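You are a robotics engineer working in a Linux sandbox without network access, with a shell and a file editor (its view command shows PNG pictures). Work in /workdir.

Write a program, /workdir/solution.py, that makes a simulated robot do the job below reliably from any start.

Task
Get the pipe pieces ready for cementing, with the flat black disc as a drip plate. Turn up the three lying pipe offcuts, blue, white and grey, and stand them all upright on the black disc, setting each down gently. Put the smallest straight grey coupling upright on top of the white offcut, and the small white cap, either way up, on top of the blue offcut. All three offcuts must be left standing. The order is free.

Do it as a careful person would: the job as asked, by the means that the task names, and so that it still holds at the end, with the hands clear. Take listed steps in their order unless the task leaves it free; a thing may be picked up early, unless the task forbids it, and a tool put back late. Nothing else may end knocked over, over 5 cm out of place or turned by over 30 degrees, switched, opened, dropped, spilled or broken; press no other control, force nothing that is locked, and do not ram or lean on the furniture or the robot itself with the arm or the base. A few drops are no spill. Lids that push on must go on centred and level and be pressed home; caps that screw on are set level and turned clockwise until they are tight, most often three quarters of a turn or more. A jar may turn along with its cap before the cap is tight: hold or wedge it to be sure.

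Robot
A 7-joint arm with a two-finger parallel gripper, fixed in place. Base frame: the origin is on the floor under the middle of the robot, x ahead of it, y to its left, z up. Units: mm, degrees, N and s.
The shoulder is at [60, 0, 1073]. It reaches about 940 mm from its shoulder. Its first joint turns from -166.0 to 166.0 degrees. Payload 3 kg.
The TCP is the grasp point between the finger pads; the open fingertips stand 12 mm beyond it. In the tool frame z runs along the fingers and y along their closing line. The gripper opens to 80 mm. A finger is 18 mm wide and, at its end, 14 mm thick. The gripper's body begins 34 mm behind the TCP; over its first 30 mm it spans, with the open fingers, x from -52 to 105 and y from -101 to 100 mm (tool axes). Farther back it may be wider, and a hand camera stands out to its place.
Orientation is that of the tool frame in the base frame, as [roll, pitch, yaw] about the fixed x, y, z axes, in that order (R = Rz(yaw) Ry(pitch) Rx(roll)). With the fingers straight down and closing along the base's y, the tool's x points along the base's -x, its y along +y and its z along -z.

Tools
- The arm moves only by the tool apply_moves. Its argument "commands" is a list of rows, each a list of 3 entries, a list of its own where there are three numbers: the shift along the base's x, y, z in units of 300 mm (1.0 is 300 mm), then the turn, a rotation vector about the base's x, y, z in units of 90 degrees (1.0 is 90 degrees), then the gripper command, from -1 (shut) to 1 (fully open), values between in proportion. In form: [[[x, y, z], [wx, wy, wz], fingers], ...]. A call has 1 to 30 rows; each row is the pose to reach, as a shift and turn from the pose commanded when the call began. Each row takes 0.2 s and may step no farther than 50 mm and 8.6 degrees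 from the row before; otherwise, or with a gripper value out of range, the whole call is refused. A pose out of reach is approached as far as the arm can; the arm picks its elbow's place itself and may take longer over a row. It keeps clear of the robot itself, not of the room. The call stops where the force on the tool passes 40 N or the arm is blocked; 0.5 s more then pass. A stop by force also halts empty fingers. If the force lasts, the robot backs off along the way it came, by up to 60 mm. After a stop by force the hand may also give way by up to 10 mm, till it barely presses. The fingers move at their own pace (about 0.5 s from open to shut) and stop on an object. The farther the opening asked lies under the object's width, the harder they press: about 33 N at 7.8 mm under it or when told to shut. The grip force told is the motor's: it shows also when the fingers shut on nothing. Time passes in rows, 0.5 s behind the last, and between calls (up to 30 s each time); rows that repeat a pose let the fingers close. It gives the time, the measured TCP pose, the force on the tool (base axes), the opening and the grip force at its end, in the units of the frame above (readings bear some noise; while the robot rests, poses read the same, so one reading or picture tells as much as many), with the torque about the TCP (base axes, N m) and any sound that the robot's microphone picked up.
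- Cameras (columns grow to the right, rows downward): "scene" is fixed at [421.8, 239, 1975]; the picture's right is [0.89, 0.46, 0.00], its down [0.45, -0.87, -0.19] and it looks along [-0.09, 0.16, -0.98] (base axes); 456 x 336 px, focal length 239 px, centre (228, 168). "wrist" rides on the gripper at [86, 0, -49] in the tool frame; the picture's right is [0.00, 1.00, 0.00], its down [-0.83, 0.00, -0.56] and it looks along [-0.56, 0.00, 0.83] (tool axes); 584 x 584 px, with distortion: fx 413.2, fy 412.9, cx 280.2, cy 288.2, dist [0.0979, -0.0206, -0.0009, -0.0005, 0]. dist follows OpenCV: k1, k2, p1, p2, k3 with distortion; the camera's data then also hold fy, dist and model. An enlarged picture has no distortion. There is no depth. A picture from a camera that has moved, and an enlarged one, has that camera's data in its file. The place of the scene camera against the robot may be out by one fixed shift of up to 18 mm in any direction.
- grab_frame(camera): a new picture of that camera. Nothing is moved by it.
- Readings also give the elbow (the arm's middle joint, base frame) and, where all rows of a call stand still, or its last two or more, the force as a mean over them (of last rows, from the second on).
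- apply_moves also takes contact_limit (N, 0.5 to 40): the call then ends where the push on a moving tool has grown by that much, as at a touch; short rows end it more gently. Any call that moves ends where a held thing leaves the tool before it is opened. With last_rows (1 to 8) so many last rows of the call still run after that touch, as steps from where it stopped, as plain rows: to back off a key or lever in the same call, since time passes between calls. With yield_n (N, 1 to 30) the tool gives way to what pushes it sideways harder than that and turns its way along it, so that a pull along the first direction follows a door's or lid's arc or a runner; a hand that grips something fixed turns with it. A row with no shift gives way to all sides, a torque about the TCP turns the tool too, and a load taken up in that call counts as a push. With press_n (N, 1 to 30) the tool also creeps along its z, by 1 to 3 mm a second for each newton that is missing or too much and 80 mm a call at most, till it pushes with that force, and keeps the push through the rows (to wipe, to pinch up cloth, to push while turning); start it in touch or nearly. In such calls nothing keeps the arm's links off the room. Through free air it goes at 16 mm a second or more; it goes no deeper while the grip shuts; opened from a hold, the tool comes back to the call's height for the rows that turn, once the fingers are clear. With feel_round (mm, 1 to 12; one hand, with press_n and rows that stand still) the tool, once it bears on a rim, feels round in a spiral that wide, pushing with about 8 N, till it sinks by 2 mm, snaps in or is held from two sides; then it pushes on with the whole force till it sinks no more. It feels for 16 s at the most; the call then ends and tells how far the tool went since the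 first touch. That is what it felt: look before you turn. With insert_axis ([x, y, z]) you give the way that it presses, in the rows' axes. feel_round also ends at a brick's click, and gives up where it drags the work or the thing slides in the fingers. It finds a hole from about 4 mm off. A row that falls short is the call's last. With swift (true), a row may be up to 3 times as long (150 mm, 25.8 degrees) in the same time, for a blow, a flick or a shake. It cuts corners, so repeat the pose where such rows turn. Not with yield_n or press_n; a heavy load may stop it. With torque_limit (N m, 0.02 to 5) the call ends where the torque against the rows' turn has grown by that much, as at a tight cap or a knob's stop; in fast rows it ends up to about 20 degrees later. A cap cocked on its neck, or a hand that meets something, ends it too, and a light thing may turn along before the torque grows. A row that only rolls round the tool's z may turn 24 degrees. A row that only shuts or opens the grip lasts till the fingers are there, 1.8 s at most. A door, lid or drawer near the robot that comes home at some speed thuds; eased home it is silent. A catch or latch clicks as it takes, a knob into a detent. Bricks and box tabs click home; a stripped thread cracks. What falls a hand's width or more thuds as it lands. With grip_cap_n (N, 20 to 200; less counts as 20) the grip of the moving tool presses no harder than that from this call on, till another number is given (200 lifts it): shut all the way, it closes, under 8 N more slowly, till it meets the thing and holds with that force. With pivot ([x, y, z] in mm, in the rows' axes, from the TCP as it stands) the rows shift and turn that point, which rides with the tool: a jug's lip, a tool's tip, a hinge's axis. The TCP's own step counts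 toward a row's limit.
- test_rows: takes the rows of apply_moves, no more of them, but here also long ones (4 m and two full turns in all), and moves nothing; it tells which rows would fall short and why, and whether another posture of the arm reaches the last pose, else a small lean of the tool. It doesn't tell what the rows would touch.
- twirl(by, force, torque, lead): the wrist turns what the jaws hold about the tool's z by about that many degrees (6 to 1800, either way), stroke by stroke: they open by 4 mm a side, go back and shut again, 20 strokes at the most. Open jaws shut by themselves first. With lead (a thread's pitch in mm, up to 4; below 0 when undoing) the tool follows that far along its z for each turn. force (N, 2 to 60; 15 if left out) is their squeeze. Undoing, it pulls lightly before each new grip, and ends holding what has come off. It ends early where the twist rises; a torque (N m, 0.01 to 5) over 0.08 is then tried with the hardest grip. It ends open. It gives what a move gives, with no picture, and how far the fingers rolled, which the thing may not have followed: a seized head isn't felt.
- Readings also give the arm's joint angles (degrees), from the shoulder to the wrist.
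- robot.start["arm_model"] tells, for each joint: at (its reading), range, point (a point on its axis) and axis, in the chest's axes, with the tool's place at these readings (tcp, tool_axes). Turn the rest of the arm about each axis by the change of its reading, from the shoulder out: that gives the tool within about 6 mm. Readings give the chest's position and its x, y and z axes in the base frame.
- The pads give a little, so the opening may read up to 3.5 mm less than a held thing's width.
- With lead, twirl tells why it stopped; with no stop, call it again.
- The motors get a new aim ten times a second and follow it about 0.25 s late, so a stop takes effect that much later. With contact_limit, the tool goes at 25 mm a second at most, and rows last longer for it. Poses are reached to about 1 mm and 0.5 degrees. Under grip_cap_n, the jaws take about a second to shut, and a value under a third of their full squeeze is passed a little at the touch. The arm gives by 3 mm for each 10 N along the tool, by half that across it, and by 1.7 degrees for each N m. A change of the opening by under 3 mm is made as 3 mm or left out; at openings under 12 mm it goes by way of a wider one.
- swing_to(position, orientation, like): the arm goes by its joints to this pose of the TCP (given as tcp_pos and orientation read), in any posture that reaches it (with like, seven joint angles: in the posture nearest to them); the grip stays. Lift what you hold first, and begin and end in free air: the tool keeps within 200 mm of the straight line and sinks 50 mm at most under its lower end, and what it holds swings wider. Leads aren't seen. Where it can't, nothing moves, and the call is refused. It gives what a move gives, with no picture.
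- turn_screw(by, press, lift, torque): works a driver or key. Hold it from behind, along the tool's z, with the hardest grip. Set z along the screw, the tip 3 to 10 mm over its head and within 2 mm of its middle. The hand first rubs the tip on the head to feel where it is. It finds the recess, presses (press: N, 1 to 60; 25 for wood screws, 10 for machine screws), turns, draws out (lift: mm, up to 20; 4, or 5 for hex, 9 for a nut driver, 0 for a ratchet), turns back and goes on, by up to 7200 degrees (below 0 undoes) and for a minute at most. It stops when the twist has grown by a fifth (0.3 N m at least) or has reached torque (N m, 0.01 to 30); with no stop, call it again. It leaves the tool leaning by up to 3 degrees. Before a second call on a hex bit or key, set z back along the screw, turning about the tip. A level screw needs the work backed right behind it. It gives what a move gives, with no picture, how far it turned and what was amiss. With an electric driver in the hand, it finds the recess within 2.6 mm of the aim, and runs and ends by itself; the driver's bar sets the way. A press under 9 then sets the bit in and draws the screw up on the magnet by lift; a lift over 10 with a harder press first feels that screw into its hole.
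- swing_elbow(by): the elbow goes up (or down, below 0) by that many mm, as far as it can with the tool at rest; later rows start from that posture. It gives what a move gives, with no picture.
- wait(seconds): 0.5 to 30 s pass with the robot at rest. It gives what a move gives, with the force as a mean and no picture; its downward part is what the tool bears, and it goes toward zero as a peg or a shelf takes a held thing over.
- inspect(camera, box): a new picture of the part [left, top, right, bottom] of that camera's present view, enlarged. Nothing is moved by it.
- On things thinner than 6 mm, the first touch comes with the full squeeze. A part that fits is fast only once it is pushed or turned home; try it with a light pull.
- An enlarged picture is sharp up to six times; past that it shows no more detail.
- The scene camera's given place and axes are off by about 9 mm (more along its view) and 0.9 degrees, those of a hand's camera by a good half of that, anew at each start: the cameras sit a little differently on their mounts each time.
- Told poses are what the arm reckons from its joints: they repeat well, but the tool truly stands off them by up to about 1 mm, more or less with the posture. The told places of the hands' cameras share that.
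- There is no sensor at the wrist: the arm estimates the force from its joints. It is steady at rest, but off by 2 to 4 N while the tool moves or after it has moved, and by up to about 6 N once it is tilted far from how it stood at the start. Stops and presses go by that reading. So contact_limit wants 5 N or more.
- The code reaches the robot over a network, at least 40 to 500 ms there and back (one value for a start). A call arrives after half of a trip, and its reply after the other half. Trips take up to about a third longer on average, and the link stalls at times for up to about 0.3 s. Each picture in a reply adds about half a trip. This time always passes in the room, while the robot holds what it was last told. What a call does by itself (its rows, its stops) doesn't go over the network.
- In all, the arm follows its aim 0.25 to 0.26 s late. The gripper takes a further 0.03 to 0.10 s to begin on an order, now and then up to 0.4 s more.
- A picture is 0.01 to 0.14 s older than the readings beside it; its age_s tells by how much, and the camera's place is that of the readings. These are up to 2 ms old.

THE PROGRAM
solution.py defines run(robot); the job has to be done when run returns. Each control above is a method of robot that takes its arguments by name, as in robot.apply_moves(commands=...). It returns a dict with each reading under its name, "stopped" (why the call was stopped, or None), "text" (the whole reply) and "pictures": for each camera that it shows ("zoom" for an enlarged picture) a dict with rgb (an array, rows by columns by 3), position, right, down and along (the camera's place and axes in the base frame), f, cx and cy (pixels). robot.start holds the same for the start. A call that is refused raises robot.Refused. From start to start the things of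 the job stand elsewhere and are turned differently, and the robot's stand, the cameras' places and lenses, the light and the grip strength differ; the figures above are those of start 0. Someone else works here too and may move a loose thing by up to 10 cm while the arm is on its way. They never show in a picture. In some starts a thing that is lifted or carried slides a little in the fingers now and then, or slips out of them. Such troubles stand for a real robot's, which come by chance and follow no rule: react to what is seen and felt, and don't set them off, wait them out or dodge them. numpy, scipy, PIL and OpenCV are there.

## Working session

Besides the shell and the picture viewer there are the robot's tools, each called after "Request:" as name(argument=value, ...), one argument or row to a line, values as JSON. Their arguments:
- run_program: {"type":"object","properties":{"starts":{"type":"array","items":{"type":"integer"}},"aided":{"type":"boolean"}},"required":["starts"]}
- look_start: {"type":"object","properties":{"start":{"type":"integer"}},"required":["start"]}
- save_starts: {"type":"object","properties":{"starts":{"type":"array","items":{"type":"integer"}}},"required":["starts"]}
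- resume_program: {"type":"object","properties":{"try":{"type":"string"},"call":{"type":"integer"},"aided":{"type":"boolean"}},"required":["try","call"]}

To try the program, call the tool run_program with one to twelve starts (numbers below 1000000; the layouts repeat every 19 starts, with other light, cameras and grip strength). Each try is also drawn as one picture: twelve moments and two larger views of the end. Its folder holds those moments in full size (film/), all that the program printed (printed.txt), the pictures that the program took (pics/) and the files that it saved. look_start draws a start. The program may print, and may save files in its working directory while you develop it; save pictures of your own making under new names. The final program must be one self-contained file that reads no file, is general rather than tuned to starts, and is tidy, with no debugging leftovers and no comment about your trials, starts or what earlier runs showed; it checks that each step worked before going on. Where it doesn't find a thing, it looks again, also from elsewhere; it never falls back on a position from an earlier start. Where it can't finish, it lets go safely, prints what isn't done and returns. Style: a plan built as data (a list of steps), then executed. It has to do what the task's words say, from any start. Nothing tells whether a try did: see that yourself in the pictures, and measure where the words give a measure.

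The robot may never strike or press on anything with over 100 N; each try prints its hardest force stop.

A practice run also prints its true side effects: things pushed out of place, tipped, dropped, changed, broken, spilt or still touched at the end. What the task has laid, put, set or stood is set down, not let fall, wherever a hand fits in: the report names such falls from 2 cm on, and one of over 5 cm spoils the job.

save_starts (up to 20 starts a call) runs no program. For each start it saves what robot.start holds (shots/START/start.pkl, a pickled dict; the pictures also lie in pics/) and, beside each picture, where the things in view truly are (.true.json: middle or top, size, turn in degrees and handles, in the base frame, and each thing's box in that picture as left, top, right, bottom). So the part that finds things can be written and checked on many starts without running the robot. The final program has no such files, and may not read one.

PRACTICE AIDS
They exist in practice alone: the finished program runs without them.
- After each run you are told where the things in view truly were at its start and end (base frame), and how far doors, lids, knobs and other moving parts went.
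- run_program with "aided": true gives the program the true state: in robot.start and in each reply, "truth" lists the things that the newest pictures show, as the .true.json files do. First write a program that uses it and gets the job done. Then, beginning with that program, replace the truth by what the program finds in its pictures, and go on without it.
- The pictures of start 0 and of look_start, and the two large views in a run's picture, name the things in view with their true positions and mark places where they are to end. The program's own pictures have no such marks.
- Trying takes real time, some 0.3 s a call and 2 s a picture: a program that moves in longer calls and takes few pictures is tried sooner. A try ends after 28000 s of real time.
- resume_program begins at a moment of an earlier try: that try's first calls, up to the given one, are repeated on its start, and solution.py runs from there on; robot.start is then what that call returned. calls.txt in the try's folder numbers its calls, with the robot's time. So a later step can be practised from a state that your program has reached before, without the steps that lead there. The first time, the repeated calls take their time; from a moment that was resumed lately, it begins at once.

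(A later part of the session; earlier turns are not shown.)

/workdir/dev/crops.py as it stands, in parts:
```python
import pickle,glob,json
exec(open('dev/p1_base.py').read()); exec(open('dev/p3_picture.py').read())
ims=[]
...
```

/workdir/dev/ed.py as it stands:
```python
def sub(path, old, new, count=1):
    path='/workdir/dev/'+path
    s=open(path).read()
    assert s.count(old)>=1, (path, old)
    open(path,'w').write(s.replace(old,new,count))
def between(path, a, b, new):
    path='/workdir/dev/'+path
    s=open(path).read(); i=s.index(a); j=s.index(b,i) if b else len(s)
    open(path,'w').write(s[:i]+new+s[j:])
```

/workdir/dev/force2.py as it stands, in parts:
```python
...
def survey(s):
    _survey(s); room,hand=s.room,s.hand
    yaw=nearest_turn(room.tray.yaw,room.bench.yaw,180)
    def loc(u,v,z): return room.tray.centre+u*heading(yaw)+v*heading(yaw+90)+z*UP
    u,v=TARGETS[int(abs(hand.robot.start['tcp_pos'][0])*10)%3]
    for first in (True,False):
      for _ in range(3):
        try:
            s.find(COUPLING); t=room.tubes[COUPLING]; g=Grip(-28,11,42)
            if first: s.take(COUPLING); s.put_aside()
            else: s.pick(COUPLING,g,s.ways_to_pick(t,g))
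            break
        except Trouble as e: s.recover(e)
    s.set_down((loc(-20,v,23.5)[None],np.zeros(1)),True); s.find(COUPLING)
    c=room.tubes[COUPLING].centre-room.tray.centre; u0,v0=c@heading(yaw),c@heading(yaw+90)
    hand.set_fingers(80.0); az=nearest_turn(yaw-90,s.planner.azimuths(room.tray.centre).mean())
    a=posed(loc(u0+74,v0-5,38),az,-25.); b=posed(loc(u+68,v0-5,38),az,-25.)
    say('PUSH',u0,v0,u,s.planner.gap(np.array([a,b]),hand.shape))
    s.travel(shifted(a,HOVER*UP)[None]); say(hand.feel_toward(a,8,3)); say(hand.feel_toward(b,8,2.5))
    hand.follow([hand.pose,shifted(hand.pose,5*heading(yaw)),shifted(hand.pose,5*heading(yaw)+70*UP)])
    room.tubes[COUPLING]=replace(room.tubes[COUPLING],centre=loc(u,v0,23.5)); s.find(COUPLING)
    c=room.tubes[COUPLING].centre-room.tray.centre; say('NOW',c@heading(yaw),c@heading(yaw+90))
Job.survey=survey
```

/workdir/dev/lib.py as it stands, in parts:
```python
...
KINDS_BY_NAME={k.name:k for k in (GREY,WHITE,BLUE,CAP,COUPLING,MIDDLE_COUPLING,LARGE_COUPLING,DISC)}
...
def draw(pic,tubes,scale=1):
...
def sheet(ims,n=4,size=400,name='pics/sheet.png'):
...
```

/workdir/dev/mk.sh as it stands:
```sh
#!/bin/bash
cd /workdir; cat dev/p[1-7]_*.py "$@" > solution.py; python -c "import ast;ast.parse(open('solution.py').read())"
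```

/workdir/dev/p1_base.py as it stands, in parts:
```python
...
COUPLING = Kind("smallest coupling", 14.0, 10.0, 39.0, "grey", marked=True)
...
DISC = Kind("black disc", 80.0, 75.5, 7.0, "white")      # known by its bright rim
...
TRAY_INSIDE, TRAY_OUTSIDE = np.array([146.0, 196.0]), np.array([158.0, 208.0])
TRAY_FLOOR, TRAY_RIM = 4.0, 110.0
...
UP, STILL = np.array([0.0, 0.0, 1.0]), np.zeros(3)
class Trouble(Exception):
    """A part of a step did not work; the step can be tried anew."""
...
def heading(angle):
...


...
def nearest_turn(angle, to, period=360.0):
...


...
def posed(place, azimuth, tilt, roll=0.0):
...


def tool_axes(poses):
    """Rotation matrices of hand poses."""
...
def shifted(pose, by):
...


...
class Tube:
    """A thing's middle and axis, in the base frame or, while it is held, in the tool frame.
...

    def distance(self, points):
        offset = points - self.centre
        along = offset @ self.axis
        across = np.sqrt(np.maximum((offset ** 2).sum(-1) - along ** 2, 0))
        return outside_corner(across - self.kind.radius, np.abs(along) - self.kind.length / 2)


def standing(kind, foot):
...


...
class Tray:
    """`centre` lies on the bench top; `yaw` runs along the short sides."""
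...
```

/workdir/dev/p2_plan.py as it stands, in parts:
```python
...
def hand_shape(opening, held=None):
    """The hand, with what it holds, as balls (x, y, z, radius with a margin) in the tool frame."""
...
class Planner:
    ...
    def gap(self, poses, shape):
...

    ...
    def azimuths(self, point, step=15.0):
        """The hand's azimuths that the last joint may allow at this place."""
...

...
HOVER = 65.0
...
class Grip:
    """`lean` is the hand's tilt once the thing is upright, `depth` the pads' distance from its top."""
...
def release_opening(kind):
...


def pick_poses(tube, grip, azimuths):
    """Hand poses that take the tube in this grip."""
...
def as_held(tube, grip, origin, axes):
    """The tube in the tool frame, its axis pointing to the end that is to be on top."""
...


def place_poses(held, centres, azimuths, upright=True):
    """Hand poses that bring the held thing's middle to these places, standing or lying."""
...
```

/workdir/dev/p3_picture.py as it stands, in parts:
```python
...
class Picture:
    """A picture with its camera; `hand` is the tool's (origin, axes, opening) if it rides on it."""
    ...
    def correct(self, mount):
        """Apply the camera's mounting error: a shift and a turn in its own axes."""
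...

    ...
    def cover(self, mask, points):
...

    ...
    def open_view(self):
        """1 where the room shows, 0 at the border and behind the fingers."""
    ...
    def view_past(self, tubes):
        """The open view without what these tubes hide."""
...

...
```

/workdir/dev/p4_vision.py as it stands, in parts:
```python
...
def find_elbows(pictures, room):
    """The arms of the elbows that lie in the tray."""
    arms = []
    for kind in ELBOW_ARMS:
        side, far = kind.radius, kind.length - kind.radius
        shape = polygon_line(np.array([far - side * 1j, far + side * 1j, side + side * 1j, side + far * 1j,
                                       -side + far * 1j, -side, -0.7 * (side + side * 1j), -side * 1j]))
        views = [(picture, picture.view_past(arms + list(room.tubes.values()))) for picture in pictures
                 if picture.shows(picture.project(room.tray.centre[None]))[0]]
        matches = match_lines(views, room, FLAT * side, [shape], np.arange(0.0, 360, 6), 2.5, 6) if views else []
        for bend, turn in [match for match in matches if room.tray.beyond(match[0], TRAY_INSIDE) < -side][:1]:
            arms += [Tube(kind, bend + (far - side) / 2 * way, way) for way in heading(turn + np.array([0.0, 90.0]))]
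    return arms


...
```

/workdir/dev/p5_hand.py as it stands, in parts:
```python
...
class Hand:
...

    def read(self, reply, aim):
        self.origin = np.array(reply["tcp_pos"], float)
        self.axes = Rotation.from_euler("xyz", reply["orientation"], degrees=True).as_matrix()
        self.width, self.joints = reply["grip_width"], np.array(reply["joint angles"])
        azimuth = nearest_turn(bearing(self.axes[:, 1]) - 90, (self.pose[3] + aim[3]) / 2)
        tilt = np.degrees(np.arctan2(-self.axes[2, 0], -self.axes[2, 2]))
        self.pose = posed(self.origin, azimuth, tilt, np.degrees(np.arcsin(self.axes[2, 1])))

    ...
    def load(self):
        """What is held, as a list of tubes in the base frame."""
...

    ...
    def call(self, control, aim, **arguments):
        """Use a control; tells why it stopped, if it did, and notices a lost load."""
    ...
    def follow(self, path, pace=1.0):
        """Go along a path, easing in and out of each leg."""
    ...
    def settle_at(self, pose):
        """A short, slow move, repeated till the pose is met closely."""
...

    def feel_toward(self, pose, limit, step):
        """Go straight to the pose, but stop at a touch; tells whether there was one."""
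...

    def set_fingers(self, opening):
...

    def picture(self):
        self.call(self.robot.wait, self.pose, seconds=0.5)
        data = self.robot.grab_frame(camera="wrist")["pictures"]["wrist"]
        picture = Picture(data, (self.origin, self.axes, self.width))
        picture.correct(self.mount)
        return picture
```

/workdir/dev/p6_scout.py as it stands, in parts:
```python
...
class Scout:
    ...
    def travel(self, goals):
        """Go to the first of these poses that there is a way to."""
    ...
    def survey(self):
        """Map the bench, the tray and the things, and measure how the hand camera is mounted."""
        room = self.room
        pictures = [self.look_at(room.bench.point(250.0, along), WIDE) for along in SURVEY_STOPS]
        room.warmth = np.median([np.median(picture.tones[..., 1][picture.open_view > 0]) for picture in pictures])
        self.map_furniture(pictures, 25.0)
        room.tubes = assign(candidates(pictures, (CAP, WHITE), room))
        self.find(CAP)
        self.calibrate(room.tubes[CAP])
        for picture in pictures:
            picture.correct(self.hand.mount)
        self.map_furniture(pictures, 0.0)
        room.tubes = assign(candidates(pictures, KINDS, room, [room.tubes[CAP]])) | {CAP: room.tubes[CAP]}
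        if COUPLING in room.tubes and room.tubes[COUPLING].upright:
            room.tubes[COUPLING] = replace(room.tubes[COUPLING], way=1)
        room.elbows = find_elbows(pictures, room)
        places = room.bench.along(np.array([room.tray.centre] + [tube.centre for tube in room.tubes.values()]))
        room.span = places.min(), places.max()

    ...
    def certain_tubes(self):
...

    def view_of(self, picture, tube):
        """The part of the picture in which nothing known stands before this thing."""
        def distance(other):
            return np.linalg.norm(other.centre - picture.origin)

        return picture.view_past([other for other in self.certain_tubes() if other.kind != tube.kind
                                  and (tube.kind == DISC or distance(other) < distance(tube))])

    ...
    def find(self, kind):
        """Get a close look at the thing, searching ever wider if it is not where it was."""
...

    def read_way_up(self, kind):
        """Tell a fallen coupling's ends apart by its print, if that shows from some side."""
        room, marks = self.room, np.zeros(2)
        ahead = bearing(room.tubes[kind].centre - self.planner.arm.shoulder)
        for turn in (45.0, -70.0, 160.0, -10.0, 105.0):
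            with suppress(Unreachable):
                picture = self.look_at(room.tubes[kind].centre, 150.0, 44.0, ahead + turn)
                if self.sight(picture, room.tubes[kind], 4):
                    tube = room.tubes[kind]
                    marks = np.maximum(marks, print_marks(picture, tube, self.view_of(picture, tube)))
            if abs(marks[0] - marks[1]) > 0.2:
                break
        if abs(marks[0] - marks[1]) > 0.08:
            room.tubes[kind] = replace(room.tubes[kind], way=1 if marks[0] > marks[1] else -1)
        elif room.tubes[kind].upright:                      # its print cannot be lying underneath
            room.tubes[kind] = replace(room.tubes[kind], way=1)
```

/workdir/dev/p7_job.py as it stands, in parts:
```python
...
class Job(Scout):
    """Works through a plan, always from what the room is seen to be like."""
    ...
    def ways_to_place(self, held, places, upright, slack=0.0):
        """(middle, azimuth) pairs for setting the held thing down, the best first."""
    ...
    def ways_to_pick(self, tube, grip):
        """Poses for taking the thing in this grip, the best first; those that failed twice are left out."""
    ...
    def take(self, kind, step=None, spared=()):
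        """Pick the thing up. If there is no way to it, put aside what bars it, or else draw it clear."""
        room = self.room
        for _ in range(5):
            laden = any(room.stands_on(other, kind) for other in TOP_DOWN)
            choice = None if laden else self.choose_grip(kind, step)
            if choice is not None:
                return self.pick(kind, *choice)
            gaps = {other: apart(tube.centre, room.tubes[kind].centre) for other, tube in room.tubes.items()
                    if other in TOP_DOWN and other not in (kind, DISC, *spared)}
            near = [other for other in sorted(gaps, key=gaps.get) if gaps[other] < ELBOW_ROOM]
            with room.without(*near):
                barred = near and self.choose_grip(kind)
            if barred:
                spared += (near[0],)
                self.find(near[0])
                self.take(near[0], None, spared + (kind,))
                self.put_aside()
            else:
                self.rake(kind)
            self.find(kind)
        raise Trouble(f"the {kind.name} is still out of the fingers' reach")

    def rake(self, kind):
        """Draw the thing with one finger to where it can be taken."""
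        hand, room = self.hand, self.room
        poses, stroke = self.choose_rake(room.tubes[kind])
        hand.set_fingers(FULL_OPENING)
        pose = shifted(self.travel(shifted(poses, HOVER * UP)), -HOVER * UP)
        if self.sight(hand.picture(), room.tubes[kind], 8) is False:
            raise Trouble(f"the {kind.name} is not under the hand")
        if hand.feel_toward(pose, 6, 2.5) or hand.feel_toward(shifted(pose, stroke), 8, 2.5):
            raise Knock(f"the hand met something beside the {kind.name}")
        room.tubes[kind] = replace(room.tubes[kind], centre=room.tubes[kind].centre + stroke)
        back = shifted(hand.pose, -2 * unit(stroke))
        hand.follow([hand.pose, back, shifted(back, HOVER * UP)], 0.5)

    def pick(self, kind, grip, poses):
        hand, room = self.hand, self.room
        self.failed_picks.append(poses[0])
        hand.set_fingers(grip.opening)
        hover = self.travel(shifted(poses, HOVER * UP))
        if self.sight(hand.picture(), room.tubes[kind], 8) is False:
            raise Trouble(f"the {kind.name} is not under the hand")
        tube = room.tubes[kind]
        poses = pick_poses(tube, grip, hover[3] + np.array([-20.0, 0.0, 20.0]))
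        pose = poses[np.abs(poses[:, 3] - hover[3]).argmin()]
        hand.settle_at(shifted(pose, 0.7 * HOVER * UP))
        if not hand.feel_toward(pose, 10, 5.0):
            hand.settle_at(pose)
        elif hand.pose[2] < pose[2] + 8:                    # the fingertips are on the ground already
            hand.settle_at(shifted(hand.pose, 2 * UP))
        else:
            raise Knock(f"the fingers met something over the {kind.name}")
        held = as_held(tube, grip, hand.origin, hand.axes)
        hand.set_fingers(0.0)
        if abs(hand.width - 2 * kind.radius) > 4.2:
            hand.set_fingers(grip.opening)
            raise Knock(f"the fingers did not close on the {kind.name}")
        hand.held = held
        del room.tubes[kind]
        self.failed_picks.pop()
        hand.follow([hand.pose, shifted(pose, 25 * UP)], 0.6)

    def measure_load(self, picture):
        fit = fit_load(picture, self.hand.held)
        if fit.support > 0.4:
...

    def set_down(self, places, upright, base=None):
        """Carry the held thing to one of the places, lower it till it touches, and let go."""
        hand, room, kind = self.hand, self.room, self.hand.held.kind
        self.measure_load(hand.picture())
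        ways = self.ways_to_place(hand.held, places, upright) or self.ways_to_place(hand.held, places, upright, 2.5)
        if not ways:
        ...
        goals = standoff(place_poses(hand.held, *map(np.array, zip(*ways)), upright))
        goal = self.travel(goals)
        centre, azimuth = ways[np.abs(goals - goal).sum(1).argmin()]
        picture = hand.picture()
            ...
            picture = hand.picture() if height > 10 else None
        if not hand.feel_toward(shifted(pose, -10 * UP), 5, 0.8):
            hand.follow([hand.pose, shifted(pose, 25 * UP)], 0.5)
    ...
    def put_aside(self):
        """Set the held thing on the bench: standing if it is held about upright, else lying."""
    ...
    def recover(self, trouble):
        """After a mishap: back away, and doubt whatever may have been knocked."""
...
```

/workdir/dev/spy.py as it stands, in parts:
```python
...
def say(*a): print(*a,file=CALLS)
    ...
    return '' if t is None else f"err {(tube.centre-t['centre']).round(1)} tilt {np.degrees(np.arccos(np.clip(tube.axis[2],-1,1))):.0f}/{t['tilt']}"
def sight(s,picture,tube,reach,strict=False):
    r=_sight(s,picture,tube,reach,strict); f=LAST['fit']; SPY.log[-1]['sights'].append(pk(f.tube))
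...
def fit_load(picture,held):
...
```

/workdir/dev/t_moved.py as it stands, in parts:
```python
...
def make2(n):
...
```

```bash
cd /workdir; for s in 1 7; do echo "== $s"; grep -v '^     ' runs/015_start$s/moves.txt | grep -v 'PIC\|WAY\|LOAD' | sed -n '/TROUBLE/,$p' | cut -c1-230 | head -42; done
```

```text
== 1
  TROUBLE found no place for the smallest coupling
> 148.3 recover
> 148.3 survey
> 172.4 survey/find white cap
  SIGHT white cap strict YES s=0.72 e=0.64 sh=1.00 col=True shift=[0.1 0.1 0. ] err [-0.5 -0.5  0. ] tilt 0/0
> 185.1 survey/calibrate
  SOLVE [ 0.05  0.02 -6.51  0.    0.04  0.  ] [517.9 406.  867.6] 0.14
  SOLVE [ 0.05 -0.26 -6.5   0.01 -0.3  -0.01] [517.  404.5 867.6] 0.57
  SOLVE [-1.44  0.23 -6.36 -0.04 -0.23  0.01] [517.3 403.  867.6] 0.63
  SOLVE [-1.9  -0.21 -7.29 -0.17 -0.29 -0.08] [517.3 402.8 867.3] 2.02
  MOUNT [-1.9  -0.21 -7.29 -0.17 -0.29 -0.08]
  ROOM Bench(yaw=np.float64(45.00000000000001), front=np.float64(430.0), top=860.0, doubt=10.0) Tray(centre=array([283.60669221, 665.52591921, 860.        ]), yaw=np.float64(47.8505059537983), doubt=0.0) {'blue offcut': [667.6, 10
> 211.9 find smallest coupling
  SIGHT smallest coupling strict no s=0.53 e=0.31 sh=1.00 col=None shift=[0.8 0.5 0. ] err [  81.6   62.4 -150.7] tilt 90/6
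  SIGHT smallest coupling strict no s=0.53 e=0.29 sh=1.00 col=None shift=[0.7 0.4 0. ] err [  83.6   64.3 -150.7] tilt 90/6
  SIGHT smallest coupling strict unseen s=0.00 e=0.00 sh=0.00 col=None shift=[ 1.4 -2.3  0. ] err [-476.8  899.6 -199.7] tilt 90/6
  SIGHT smallest coupling strict unseen s=0.00 e=0.00 sh=0.00 col=None shift=[ 1.4 -2.3  0. ] err [-648.8  715.6 -200.7] tilt 90/7
  SIGHT smallest coupling strict unseen s=0.00 e=0.00 sh=0.00 col=None shift=[ 1.4 -2.3  0. ] err [ 296.2  126.6 -200.7] tilt 90/6
  SIGHT smallest coupling strict no s=0.33 e=0.36 sh=0.66 col=None shift=[-17.8 -18.7   0. ] err [ 154.1 -114.8 -182.7] tilt 90/21
  TROUBLE the smallest coupling was not found
> 337.6 recover
> 337.6 find smallest coupling
  SIGHT smallest coupling strict no s=0.52 e=0.35 sh=1.00 col=None shift=[0.4 0.2 0. ] err [ -61.7   81.1 -149.7] tilt 90/7
  SIGHT smallest coupling strict no s=0.53 e=0.31 sh=1.00 col=None shift=[1.  0.4 0. ] err [  82.8   63.3 -151.7] tilt 90/6
  SIGHT smallest coupling strict no s=0.50 e=0.38 sh=1.00 col=None shift=[-0.9  0.2  0. ] err [ -24.   149.1 -298.7] tilt 90/6
  SIGHT smallest coupling strict no s=0.52 e=0.32 sh=1.00 col=None shift=[-0.3  0.1  0. ] err [  79.9   64.4 -149.7] tilt 90/7
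  SIGHT smallest coupling strict no s=0.53 e=0.29 sh=1.00 col=None shift=[-0.3 -0.1  0. ] err [  79.8   64.2 -149.7] tilt 90/6
  SIGHT smallest coupling strict no s=0.53 e=0.26 sh=0.56 col=None shift=[ 1.  -0.5  0. ] err [ 153.1 -100.2 -184.7] tilt 90/21
  SIGHT smallest coupling strict no s=0.40 e=0.33 sh=1.00 col=None shift=[ 18.  -11.4   0. ] err [  -6.9    2.9 -199.7] tilt 90/7
  SIGHT smallest coupling strict unseen s=0.00 e=0.00 sh=0.00 col=None shift=[ 1.4 -2.3  0. ] err [ 307.5   19.  -200.7] tilt 90/6
  SIGHT smallest coupling strict no s=0.52 e=0.58 sh=0.44 col=None shift=[-0.6 -0.2  0. ] err [ -60.5  291.1 -199.7] tilt 90/7
  SIGHT smallest coupling strict unseen s=0.00 e=0.00 sh=0.00 col=None shift=[ 1.4 -2.3  0. ] err [-345.5  293.  -200.7] tilt 90/6
  SIGHT smallest coupling strict unseen s=0.00 e=0.00 sh=0.00 col=None shift=[ 1.4 -2.3  0. ] err [-175.5  467.  -199.7] tilt 90/7
  SIGHT smallest coupling strict unseen s=0.00 e=0.00 sh=0.00 col=None shift=[ 1.4 -2.3  0. ] err [-465.5  456.  -200.7] tilt 90/7
  SIGHT smallest coupling strict unseen s=0.00 e=0.00 sh=0.00 col=None shift=[ 1.4 -2.3  0. ] err [-209.5  404.  -199.7] tilt 90/6
  SIGHT smallest coupling strict unseen s=0.00 e=0.00 sh=0.00 col=None shift=[ 1.4 -2.3  0. ] err [-588.5  607.  -199.7] tilt 90/7
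  SIGHT smallest coupling strict unseen s=0.00 e=0.00 sh=0.00 col=None shift=[ 1.4 -2.3  0. ] err [-374.5  553.  -200.7] tilt 90/7
  SIGHT smallest coupling strict unseen s=0.00 e=0.00 sh=0.00 col=None shift=[ 1.4 -2.3  0. ] err [-718.5  755.  -199.7] tilt 90/7
  SIGHT smallest coupling strict unseen s=0.00 e=0.00 sh=0.00 col=None shift=[ 1.4 -2.3  0. ] err [-558.5  696.  -199.7] tilt 90/6
  TROUBLE the smallest coupling was not found
> 478.8 recover
> 478.8 find smallest coupling
== 7
  TROUBLE found no place for the smallest coupling
> 160.7 recover
> 160.7 survey
> 186.5 survey/find white cap
  SIGHT white cap strict YES s=0.69 e=0.66 sh=1.00 col=True shift=[ 0.2 -0.   0. ] err [0.7 1.2 0. ] tilt 0/0
> 202.7 survey/calibrate
  SOLVE [ 0.01 -0.    7.88 -0.   -0.05 -0.  ] [ 580.  -349.2  868.5] 0.16
  SOLVE [ 0.09  5.14  6.91 -0.18  0.23  0.18] [ 581.3 -355.5  868.9] 0.97
  SOLVE [-2.58  3.73  6.74 -0.14  0.25  0.17] [ 578.9 -353.7  868.8] 1.16
  SOLVE [-2.79  3.69  7.08 -0.15  0.29  0.2 ] [ 578.9 -353.8  868.6] 1.12
  MOUNT [-2.79  3.69  7.08 -0.15  0.29  0.2 ]
  ROOM Bench(yaw=np.float64(0.10000000000000941), front=np.float64(432.0), top=860.0, doubt=10.0) Tray(centre=array([670.75173455, 221.64600088, 860.        ]), yaw=np.float64(3.2958561153096575), doubt=0.0) {'blue offcut': [546.1
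> 232.1 find smallest coupling
  TROUBLE the smallest coupling was not found
> 336.5 recover
> 336.5 find smallest coupling
  TROUBLE the smallest coupling was not found
> 413.8 recover
> 413.8 find smallest coupling
  TROUBLE the smallest coupling was not found
> 488.4 recover
> 488.4 find smallest coupling
  TROUBLE the smallest coupling was not found
> 566.2 recover
> 566.2 find smallest coupling
  TROUBLE the smallest coupling was not found
> 642.5 recover
> 642.5 find smallest coupling
  TROUBLE the smallest coupling was not found
> 719.4 recover
> 719.4 set_down
  TROUBLE found no place for the smallest coupling
> 721.5 recover
> 721.5 survey
> 747.5 survey/find white cap
  SIGHT white cap strict YES s=0.71 e=0.71 sh=1.00 col=True shift=[-0.2  1.8  0. ] err [0.9 0.9 0. ] tilt 0/0
> 765.3 survey/calibrate
  SOLVE [-0.02 -0.03  8.41 -0.   -0.05 -0.  ] [ 579.7 -349.2  868.5] 0.17
  SOLVE [ 0.18  5.01  7.32 -0.17  0.52  0.2 ] [ 582.5 -355.5  869.1] 1.33
  SOLVE [-3.38  3.79  6.97 -0.12  0.48  0.17] [ 579.1 -353.7  869. ] 1.63
  SOLVE [-3.28  3.86  6.86 -0.1   0.44  0.21] [ 579.  -353.8  868.9] 1.7
  MOUNT [-3.28  3.86  6.86 -0.1   0.44  0.21]
```

```bash
cd /workdir; grep -n -B1 'SIGHT smallest coupling strict no s=0.5' runs/015_start1/moves.txt | grep PIC | head -8; python dev/see.py 015_start1:$(grep -B1 'SIGHT smallest coupling strict no s=0.5' runs/015_start1/moves.txt | grep PIC | awk '{print $2}' | head -4 | paste -sd,)
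```

```text
144-  PIC 35 find smallest coupling
147-  PIC 36 find smallest coupling
168-  PIC 41 find smallest coupling
171-  PIC 42 find smallest coupling
177-  PIC 43 find smallest coupling
183-  PIC 44 find smallest coupling
186-  PIC 45 find smallest coupling
189-  PIC 46 find smallest coupling
```

View /workdir/pics/sheet.png

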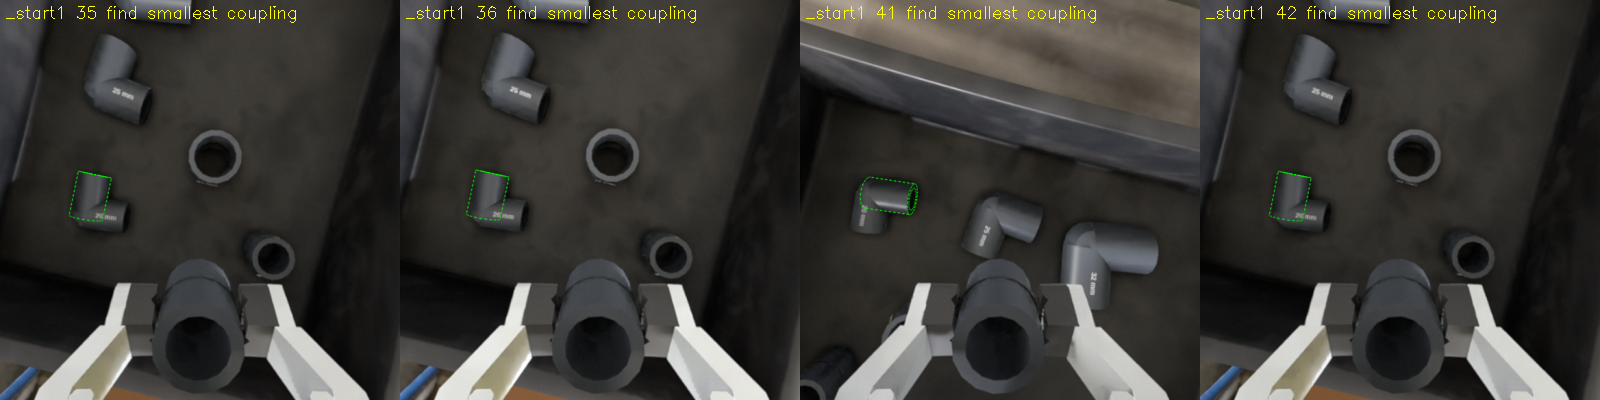

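```bash
cd /workdir; python - <<'EOF'
exec(open('/workdir/dev/ed.py').read())
sub('p4_vision.py','''        views = [(picture, picture.view_past(arms + list(room.tubes.values()))) for picture in pictures
''','''        known = arms + [tube for tube in room.tubes.values() if tube.upright]
        views = [(picture, picture.view_past(known)) for picture in pictures
''')
sub('p6_scout.py','''        room.elbows = find_elbows(pictures, room)
''','''        room.elbows = find_elbows(pictures, room)
        room.tubes = {kind: tube for kind, tube in room.tubes.items() if not any(map(tube.overlaps, room.elbows))}
''')
sub('force2.py',"    s.set_down((loc(-20,v,23.5)[None],np.zeros(1)),True); s.find(COUPLING)","""    global standoff,release_opening
    keep=standoff,release_opening; standoff=lambda p:shifted(p,60*UP); release_opening=lambda k:37.0
    s.set_down((np.array([loc(-20,v-d,23.5) for d in (0,3,6)]),np.arange(3)*9.),True); standoff,release_opening=keep; s.find(COUPLING)""")
sub('force2.py',"Job.survey=survey","""def once(s):
    try: survey(s)
    except Trouble as e: raise RuntimeError(e)
Job.survey=once
MOST_MISHAPS=4""")
EOF
cat > /tmp/t.py <<'EOF'
exec(open('/workdir/dev/t_moved.py').read().rsplit("if __name__",1)[0])
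standoff=lambda p:shifted(p,60*UP); release_opening=lambda k:37.0
for n in (1,7):
  job,loc=make2(n); room=job.room; del room.tubes[COUPLING]
  for lean in (-28,-20):
    t=standing(COUPLING,loc(0,0,4)); g=Grip(lean,11,42); p=pick_poses(t,g,np.array([0.]))[0]; h=as_held(t,g,p[:3],tool_axes(p))
    print(n,lean,[len(job.ways_to_place(h,(loc(-20,v,23.5)[None],np.zeros(1)),True,2.5)) for v in (172,169,166,162)])
  az=nearest_turn(room.tray.yaw-90,job.planner.azimuths(room.tray.centre).mean())
  for v in (171,162): print(job.planner.gap(np.array([posed(loc(u,v-5,38),az,-25.) for u in (54,20,-6)]),hand_shape(80)))
EOF
python /tmp/t.py
```

```text
1 -28 [1, 1, 1, 1]
1 -20 [1, 1, 1, 1]
[-8.          7.7076381   7.20733605]
[-8.          3.51151817  5.30532569]
7 -28 [1, 2, 2, 2]
7 -20 [1, 1, 1, 2]
[-8.          7.7076381   7.20733605]
[-8.          3.51151817  5.30532569]
```

```bash
cd /workdir; python - <<'EOF'
exec(open('/workdir/dev/ed.py').read())
sub('force2.py',"hand.set_fingers(80.0); az","hand.set_fingers(20.0); az")
between('force2.py',"    a=posed(loc(u0+74","    hand.follow([hand.pose,shifted(hand.pose,5","""    at=lambda x: posed(loc(x,v0-5,38),az,-25.)
    say('PUSH',u0,v0,u)
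    s.travel(shifted(at(u0+44),HOVER*UP)[None]); say(hand.feel_toward(at(u0+44),8,3)); say(hand.feel_toward(at(-10),8,2.5))
    hand.settle_at(at(26)); hand.set_fingers(80.0); say(hand.feel_toward(at(u+68),8,2.5))
""")
EOF
dev/mk.sh dev/spy.py dev/force2.py
```

```text
(no output)
```

Request:
run_program(
  starts=[1],
  aided=true,
)

```text
start 1: the program crashed; ended at 144 s after 88 calls; force stops 0; side effects: none; picture: runs/016_start1/film.png
truly, at the start (base frame, mm): pipe offcut middle [438.0, 354.0, 875.0], turned -45.0 degrees; reactor disc middle [617.0, 482.0, 863.0], turned 40.0 degrees; pipe coupling middle [163.0, 729.0, 884.0], turned -136.0 degrees; pipe offcut middle [566.0, 241.0, 875.0], turned -45.0 degrees; pipe offcut middle [668.0, 103.0, 875.0], turned -45.0 degrees; end cap middle [518.0, 403.0, 868.0], turned -21.0 degrees
truly, at the end (base frame, mm): pipe offcut middle [438.0, 354.0, 875.0], turned -45.0 degrees; reactor disc middle [617.0, 482.0, 863.0], turned 40.0 degrees; pipe coupling middle [166.0, 795.0, 884.0], turned -132.0 degrees; pipe offcut middle [566.0, 241.0, 875.0], turned -45.0 degrees; pipe offcut middle [668.0, 103.0, 875.0], turned -45.0 degrees; end cap middle [518.0, 403.0, 868.0], turned -21.0 degrees; pipe coupling middle [220.0, 686.0, 892.0], turned -131.0 degrees; pipe elbow middle [233.0, 790.0, 877.0], turned -126.0 degrees; parts tray middle [283.0, 665.0, 915.0], turned -132.0 degrees; pipe elbow middle [318.0, 726.0, 880.0], turned -138.0 degrees; pipe coupling middle [129.0, 681.0, 887.0], turned -121.0 degrees; thread tape middle [534.0, 774.0, 1182.0], turned 169.0 degrees; small parts bin middle [534.0, 774.0, 1200.0], turned -135.0 degrees; dust cloth middle [234.0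, 1101.0, 1138.0], its own corners [[140.0, 1168.0, 760.0], [277.0, 1002.0, 778.0], [349.0, 1041.0, 768.0], [155.0, 1178.0, 775.0]], 4% lying open
robot time 143.9 pictures 17
Traceback (most recent call last):
  File "solution.py", line 1703, in run
    try: _run(spy)
         ~~~~^^^^^
  File "solution.py", line 1616, in run
    job.work()
    ~~~~~~~~^^
  File "solution.py", line 1581, in work
    if not any(self.attempt(None, self.survey) for _ in range(4)):
           ~~~^^^^^^^^^^^^^^^^^^^^^^^^^^^^^^^^^^^^^^^^^^^^^^^^^^^
  File "solution.py", line 1581, in <genexpr>
    if not any(self.attempt(None, self.survey) for _ in range(4)):
               ~~~~~~~~~~~~^^^^^^^^^^^^^^^^^^^
  File "solution.py", line 1571, in attempt
    action(*arguments)
    ~~~~~~^^^^^^^^^^^^
  File "solution.py", line 1736, in once
    try: survey(s)
         ~~~~~~^^^
  File "solution.py", line 1720, in survey
    else: s.pick(COUPLING,g,s.ways_to_pick(t,g))
          ~~~~~~^^^^^^^^^^^^^^^^^^^^^^^^^^^^^^^^
  File "solution.py", line 1666, in f
    r=inner(s,*a,**k)
  File "solution.py", line 1444, in pick
    self.failed_picks.append(poses[0])
                             ~~~~~^^^
IndexError: index 0 is out of bounds for axis 0 with size 0
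```

```bash
cd /workdir; grep -v '^     ' runs/016_start1/moves.txt | grep -v 'PIC\|WAY' | sed -n '/ROOM/,$p' | cut -c1-200 | head -42; python dev/t_moves.py runs/016_start1
```

```text
  ROOM Bench(yaw=np.float64(45.400000000000006), front=np.float64(438.0), top=860.0, doubt=10.0) Tray(centre=array([283.33929473, 665.17382501, 860.        ]), yaw=np.float64(48.07925279061051), doubt
> 56.5 find smallest coupling
  SIGHT smallest coupling strict YES s=0.67 e=0.63 sh=1.00 col=True shift=[-1.  -0.2  0. ] err [ 0.2  0.2 -0.5] tilt 0/0
> 83.1 choose_grip smallest coupling
  GRIP (Grip(lean=8, depth=11.142857142857142, opening=42.0), array([163., 729., 892., 112.,   8.,   0.]))
> 83.1 pick smallest coupling
  TRUTH moved smallest coupling [163.0, 729.0, 884.0] -> [166.0, 795.0, 884.0] 0
  SIGHT smallest coupling loose no s=0.18 e=0.12 sh=1.00 col=None shift=[-5.8  5.6  0. ] err [ -8.6 -60.2  -0.5] tilt 0/0
  TROUBLE the smallest coupling is not under the hand
> 90.2 recover
> 90.2 find smallest coupling
  SIGHT smallest coupling strict no s=0.17 e=0.11 sh=1.00 col=None shift=[-20.  20.   0.] err [-22.8 -45.8  -0.5] tilt 0/0
  SIGHT smallest coupling strict YES s=0.66 e=0.52 sh=1.00 col=True shift=[0.1 0.7 0. ] err [ 0.8 -0.2 -0.5] tilt 0/0
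> 104.0 choose_grip smallest coupling
  GRIP (Grip(lean=-25, depth=11.142857142857142, opening=42.0), array([167., 795., 892., -38., -25.,   0.]))
> 104.0 pick smallest coupling
  SIGHT smallest coupling loose no s=0.23 e=0.12 sh=1.00 col=None shift=[-0.8  0.1  0. ] err [-0.  -0.1 -0.5] tilt 0/0
  TROUBLE the smallest coupling is not under the hand
> 124.7 recover
> 126.7 find smallest coupling
  SIGHT smallest coupling strict YES s=0.66 e=0.54 sh=1.00 col=True shift=[-0.1 -0.1  0. ] err [ 0.6 -0.4 -0.5] tilt 0/0
> 131.6 choose_grip smallest coupling
  GRIP (Grip(lean=-25, depth=11.142857142857142, opening=42.0), array([167., 795., 892., -38., -25.,   0.]))
> 131.6 pick smallest coupling
  SIGHT smallest coupling loose no s=0.22 e=0.09 sh=1.00 col=None shift=[-0.6  0.4  0. ] err [ 0.   0.  -0.5] tilt 0/0
  TROUBLE the smallest coupling is not under the hand
> 137.0 recover
> 139.0 find smallest coupling
  SIGHT smallest coupling strict YES s=0.67 e=0.57 sh=1.00 col=True shift=[-0.2 -0.   0. ] err [ 0.4 -0.4 -0.5] tilt 0/0
> 143.9 pick smallest coupling
END 143.9
s/016_start1 10 pick smallest coupling smallest coupling [-33. 132.] [ 18. 174.] 66
```

```bash
cd /workdir; python - <<'EOF'
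exec(open('/workdir/dev/ed.py').read())
sub('p1_base.py','''    def distance(self, points):
        height, inside =''','''    def walls_between(self, a, b):
        """Points on each wall that has these two places on different sides."""
        for side in range(4):
            out, along = heading(self.yaw + 90 * side), heading(self.yaw + 90 * side + 90)
            inner, outer, half = TRAY_INSIDE[side % 2], TRAY_OUTSIDE[side % 2], TRAY_OUTSIDE[1 - side % 2]
            if ((a - self.centre) @ out > inner) != ((b - self.centre) @ out > inner):
                grid = itertools.product((inner, outer), np.linspace(-half, half, 15), np.linspace(0, TRAY_RIM, 4))
                yield self.centre + np.array(list(grid)) @ [out, along, UP]

    def distance(self, points):
        height, inside =''')
between('p6_scout.py','        return picture.view_past([other for other in self.certain','    def sight','''        view = picture.view_past([other for other in self.certain_tubes() if other.kind != tube.kind
                                  and (tube.kind == DISC or distance(other) < distance(tube))])
        for wall in self.room.tray.walls_between(picture.origin, tube.centre):
            picture.cover(view, wall)
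        return view

''')
sub('p6_scout.py','''    def read_way_up(''','''    def approach(self, kind, goals):
        """Go to one of the poses beside the thing, and make sure that it is still there."""
        hand, room = self.hand, self.room
        opening, before = hand.opening, room.tubes[kind]
        goal = self.travel(goals)
        if self.sight(hand.picture(), before, 8) is False:
            self.find(kind)
            if np.linalg.norm(room.tubes[kind].centre - before.centre) > 5 or abs(room.tubes[kind].axis @ before.axis) < 0.99:
                raise Trouble(f"the {kind.name} has moved")
            hand.set_fingers(opening)
            self.travel(goal[None])
        return goal

    def read_way_up(''')
sub('p7_job.py','''        pose = shifted(self.travel(shifted(poses, HOVER * UP)), -HOVER * UP)
        if self.sight(hand.picture(), room.tubes[kind], 8) is False:
            raise Trouble(f"the {kind.name} is not under the hand")
''','''        pose = shifted(self.approach(kind, shifted(poses, HOVER * UP)), -HOVER * UP)
''')
sub('p7_job.py','''        hover = self.travel(shifted(poses, HOVER * UP))
        if self.sight(hand.picture(), room.tubes[kind], 8) is False:
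            raise Trouble(f"the {kind.name} is not under the hand")
''','''        hover = self.approach(kind, shifted(poses, HOVER * UP))
''')
between('p7_job.py','        goal = self.travel(goals)\n','        if not hand.feel_toward(shifted(pose, -10','''        if base is None:
            goal, shift = self.travel(goals), STILL
        else:
            before = room.tubes[base]
            goal = self.approach(base, goals)
            shift = room.tubes[base].centre - before.centre
        centre, azimuth = ways[np.abs(goals - goal).sum(1).argmin()]
        centre = centre + shift
        for height in (13.0, 6.0):
            self.measure_load()
            (pose,) = place_poses(hand.held, [centre], [azimuth], upright)
            if self.planner.gap(pose[None], hand_shape(release_opening(kind)))[0] < -3.5:
                raise Trouble(f"the {kind.name} has slid too far in the fingers")
            hand.settle_at(shifted(pose, height * UP))
''')
sub('p7_job.py','self.measure_load(hand.picture())','self.measure_load()')
sub('p7_job.py','''    def measure_load(self, picture):
        fit = fit_load(picture, self.hand.held)''','''    def measure_load(self):
        fit = fit_load(self.hand.picture(), self.hand.held)''')
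between('p5_hand.py','    def picture(self):',None,'''    def picture(self):
        """What the hand camera shows; one picture serves until the next move."""
        if self.latest is None:
            self.call(self.robot.wait, self.pose, seconds=0.5)
            data = self.robot.grab_frame(camera="wrist")["pictures"]["wrist"]
            self.latest = Picture(data, (self.origin, self.axes, self.width))
        self.latest.correct(self.mount)
        return self.latest


''')
sub('p5_hand.py','''    def read(self, reply, aim):
''','''    def read(self, reply, aim):
        self.latest = None
''')
between('force2.py',"      for _ in range(3):","    global standoff","""      for _ in range(5):
        try:
            s.find(COUPLING); t=room.tubes[COUPLING]; g=Grip(-28,11,42)
            if first: s.take(COUPLING); s.put_aside()
            else: s.pick(COUPLING,g,s.ways_to_pick(t,g))
            break
        except Trouble as e: s.recover(e)
""")
EOF
dev/mk.sh dev/spy.py dev/force2.py; cat > /tmp/t.py <<'EOF'
exec(open('/workdir/dev/lib.py').read())
L=load('runs/016_start1'); ims=[]
for i in (10,12,13,14):
    l=L[i]; p=l['pic']; p.correct(l['mount']); tray=Tray(**l['room']['tray']); v=p.open_view.copy()
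    for w in tray.walls_between(p.origin,np.array(l['truth'][COUPLING.name]['centre'])): p.cover(v,w)
    im=draw(p,[Tube(KINDS_BY_NAME[n],c,x) for n,c,x in l['sights']]); im[...,2]=np.where(v>0,im[...,2],np.minimum(im[...,2].astype(int)+70,255)); ims.append(im)
sheet(ims,4,400)
EOF
python /tmp/t.py
```

```text
(no output)
```

View /workdir/pics/sheet.png

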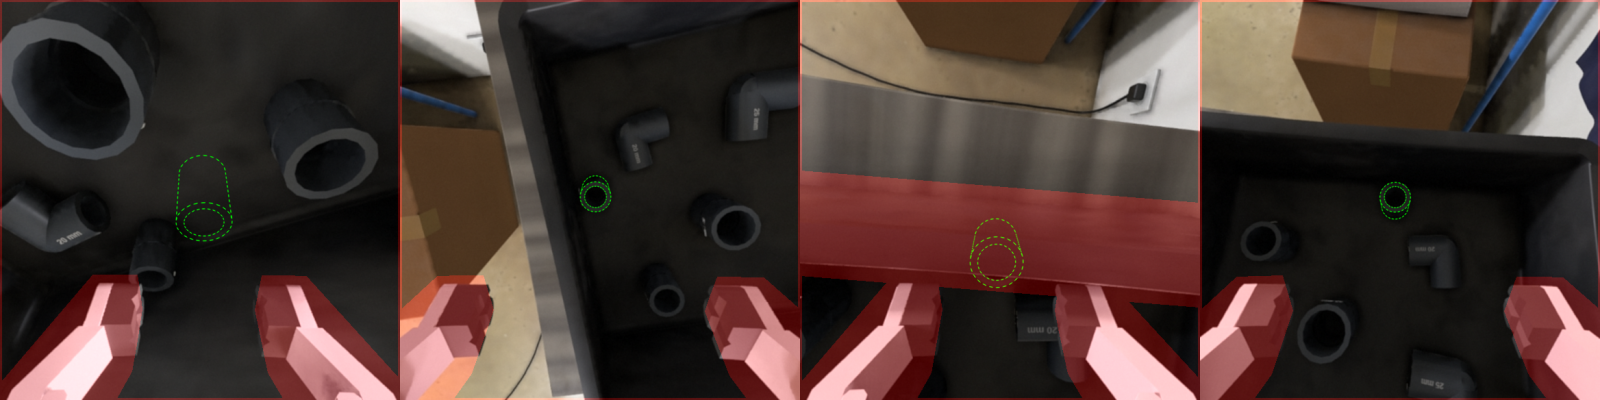

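Request:
run_program(
  starts=[1],
  aided=true,
)

```text
start 1: the program ran to its end; ended at 359 s after 218 calls; force stops 0; side effects: none; picture: runs/017_start1/film.png
truly, at the start (base frame, mm): pipe offcut middle [438.0, 354.0, 875.0], turned -45.0 degrees; reactor disc middle [617.0, 482.0, 863.0], turned 40.0 degrees; pipe coupling middle [163.0, 729.0, 884.0], turned -136.0 degrees; pipe offcut middle [566.0, 241.0, 875.0], turned -45.0 degrees; pipe offcut middle [668.0, 103.0, 875.0], turned -45.0 degrees; end cap middle [518.0, 403.0, 868.0], turned -21.0 degrees
truly, at the end (base frame, mm): pipe offcut middle [572.0, 497.0, 917.0], turned 44.0 degrees; reactor disc middle [617.0, 482.0, 863.0], turned 40.0 degrees; pipe coupling middle [575.0, 496.0, 987.0], turned 18.0 degrees; pipe offcut middle [566.0, 241.0, 875.0], turned -45.0 degrees; pipe offcut middle [668.0, 103.0, 875.0], turned -45.0 degrees; end cap middle [518.0, 403.0, 868.0], turned -21.0 degrees
robot time 358.8 pictures 39
```

```bash
cd /workdir; grep -v '^     ' runs/017_start1/moves.txt | grep -v 'PIC\|WAY\|LOAD' | sed -n '/ROOM/,$p' | cut -c1-170 | head -70
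```

```text
  ROOM Bench(yaw=np.float64(45.400000000000006), front=np.float64(434.0), top=860.0, doubt=10.0) Tray(centre=array([283.04697927, 665.8353224 , 860.        ]), yaw=np.flo
> 56.4 find smallest coupling
  SIGHT smallest coupling strict YES s=0.67 e=0.60 sh=1.00 col=True shift=[-0.5 -0.6  0. ] err [ 0.4  0.5 -0.5] tilt 0/0
> 85.2 choose_grip smallest coupling
  GRIP (Grip(lean=8, depth=11.142857142857142, opening=42.0), array([163., 730., 892., 112.,   8.,   0.]))
> 85.2 pick smallest coupling
  SIGHT smallest coupling loose YES s=0.66 e=0.58 sh=1.00 col=True shift=[-0.4 -0.3  0. ] err [-0.   0.2 -0.5] tilt 0/0
> 99.3 put_aside
> 99.3 put_aside/set_down
  SIGHT smallest coupling strict YES s=0.60 e=0.62 sh=1.00 col=True shift=[-1.1 -0.7  0. ] err [-0.1 -0.7 -0.5] tilt 0/0
> 128.7 find smallest coupling
  SIGHT smallest coupling strict YES s=0.63 e=0.63 sh=1.00 col=True shift=[-1.1 -0.1  0. ] err [-0.1 -0.  -0.5] tilt 0/0
> 134.1 pick smallest coupling
  SIGHT smallest coupling loose YES s=0.60 e=0.57 sh=1.00 col=True shift=[-0.1 -0.1  0. ] err [-0.1 -0.2 -0.5] tilt 0/0
> 147.9 set_down
  SIGHT smallest coupling strict no s=0.64 e=0.66 sh=0.53 col=None shift=[-0.5  0.9  0. ] err [-0.4  0.1 -0.5] tilt 0/0
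> 176.0 find smallest coupling
  SIGHT smallest coupling strict YES s=0.65 e=0.56 sh=1.00 col=True shift=[-0.2  1.   0. ] err [-0.   0.2 -0.5] tilt 0/0
PUSH -19.392273749274462 162.7775184661686 -70
False
  TRUTH moved smallest coupling [149.0, 760.0, 884.0] -> [130.0, 738.0, 884.0] 0
False
  TRUTH moved smallest coupling [130.0, 738.0, 884.0] -> [116.0, 721.0, 884.0] 0
False
> 203.7 find smallest coupling
  SIGHT smallest coupling strict YES s=0.66 e=0.56 sh=1.00 col=True shift=[ 1.1 -1.7  0. ] err [ 0.2 -0.2 -0.5] tilt 0/0
NOW -70.56992978398324 160.8289546061823
> 207.4 find white offcut
  SIGHT white offcut strict YES s=0.77 e=0.70 sh=1.00 col=True shift=[ 0.9 -1.3  0. ] err [-0.1 -0.2  0.2] tilt 90/90
> 213.4 choose_grip white offcut white offcut
  GRIP (Grip(lean=52, depth=20.0, opening=46.0), array([459., 375., 877.,  45., -38.,   0.]))
> 213.4 pick white offcut
  SIGHT white offcut loose YES s=0.76 e=0.64 sh=1.00 col=True shift=[ 0.5 -0.6  0. ] err [ 0.4 -0.9  0.2] tilt 90/90
> 227.3 set_down black disc
  SIGHT black disc loose YES s=0.72 e=0.72 sh=0.25 col=True shift=[-3.5  1.3  0. ] err [-3.4  1.1  0.5] tilt 0/0
  SIGHT white offcut strict YES s=0.63 e=0.55 sh=1.00 col=True shift=[ 1.5 -0.3  0. ] err [-1.1  0.4  0. ] tilt 0/178
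> 255.5 find smallest coupling
  SIGHT smallest coupling strict YES s=0.65 e=0.51 sh=0.94 col=True shift=[-0.  -0.1  0. ] err [ 0.2 -0.3 -0.5] tilt 0/0
> 265.5 choose_grip smallest coupling smallest coupling
  GRIP None
> 265.5 rake smallest coupling
> 265.5 rake smallest coupling/choose_rake
  RAKE [134. 737. 904. -37. -20.  -8.] [29. 38.  0.]
  SIGHT smallest coupling loose unseen s=0.73 e=0.73 sh=0.24 col=None shift=[-0.1  0.5  0. ] err [ 0.1  0.3 -0.5] tilt 0/0
  TRUTH moved smallest coupling [116.0, 721.0, 884.0] -> [142.0, 758.0, 884.0] 0
> 296.9 find smallest coupling
  SIGHT smallest coupling strict YES s=0.67 e=0.53 sh=1.00 col=True shift=[-2.8 -1.8  0. ] err [ 0.3 -0.7 -0.5] tilt 0/0
> 300.8 choose_grip smallest coupling smallest coupling
  GRIP (Grip(lean=-15, depth=11.142857142857142, opening=42.0), array([142., 757., 892., -36., -15.,   0.]))
> 300.8 pick smallest coupling
  SIGHT smallest coupling loose unseen s=0.00 e=0.00 sh=0.00 col=None shift=[ 0.5 -0.9  0. ] err [ 0.8 -1.6 -0.5] tilt 0/0
> 313.3 set_down white offcut
  SIGHT white offcut loose YES s=0.62 e=0.45 sh=1.00 col=True shift=[ 4.2 -1.1  0. ] err [ 1.6 -0.4  0. ] tilt 0/178
  SIGHT smallest coupling strict YES s=0.61 e=0.62 sh=1.00 col=True shift=[ 2.2 -0.1  0. ] err [ 0.7  0.5 -0.5] tilt 0/2
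> 347.6 find white cap
  SIGHT white cap strict YES s=0.73 e=0.66 sh=1.00 col=True shift=[ 0.5 -0.2  0. ] err [-0.2 -0.3  0. ] tilt 0/0
  SIGHT smallest coupling strict YES s=0.58 e=0.53 sh=0.92 col=True shift=[ 1.9 -1.5  0. ] err [ 0.4 -0.9 -0.5] tilt 0/2
  SIGHT blue offcut strict unseen s=0.00 e=0.00 sh=0.00 col=None shift=[ 0.4 -0.7  0. ] err [-0.1 -0.1  0.2] tilt 90/90
  SIGHT grey offcut strict YES s=0.63 e=0.60 sh=0.89 col=True shift=[-0.6  0.   0. ] err [-0.8  0.2  0.2] tilt 90/90
  SIGHT black disc strict YES s=0.79 e=0.79 sh=0.44 col=True shift=[ 3.3 -2.3  0. ] err [-0.  -1.2  0.5] tilt 0/0
> 353.0 find blue offcut
  SIGHT blue offcut strict YES s=0.89 e=0.86 sh=1.00 col=True shift=[ 0.5 -0.4  0. ] err [-0.   0.1  0.2] tilt 90/90
END 358.8
```

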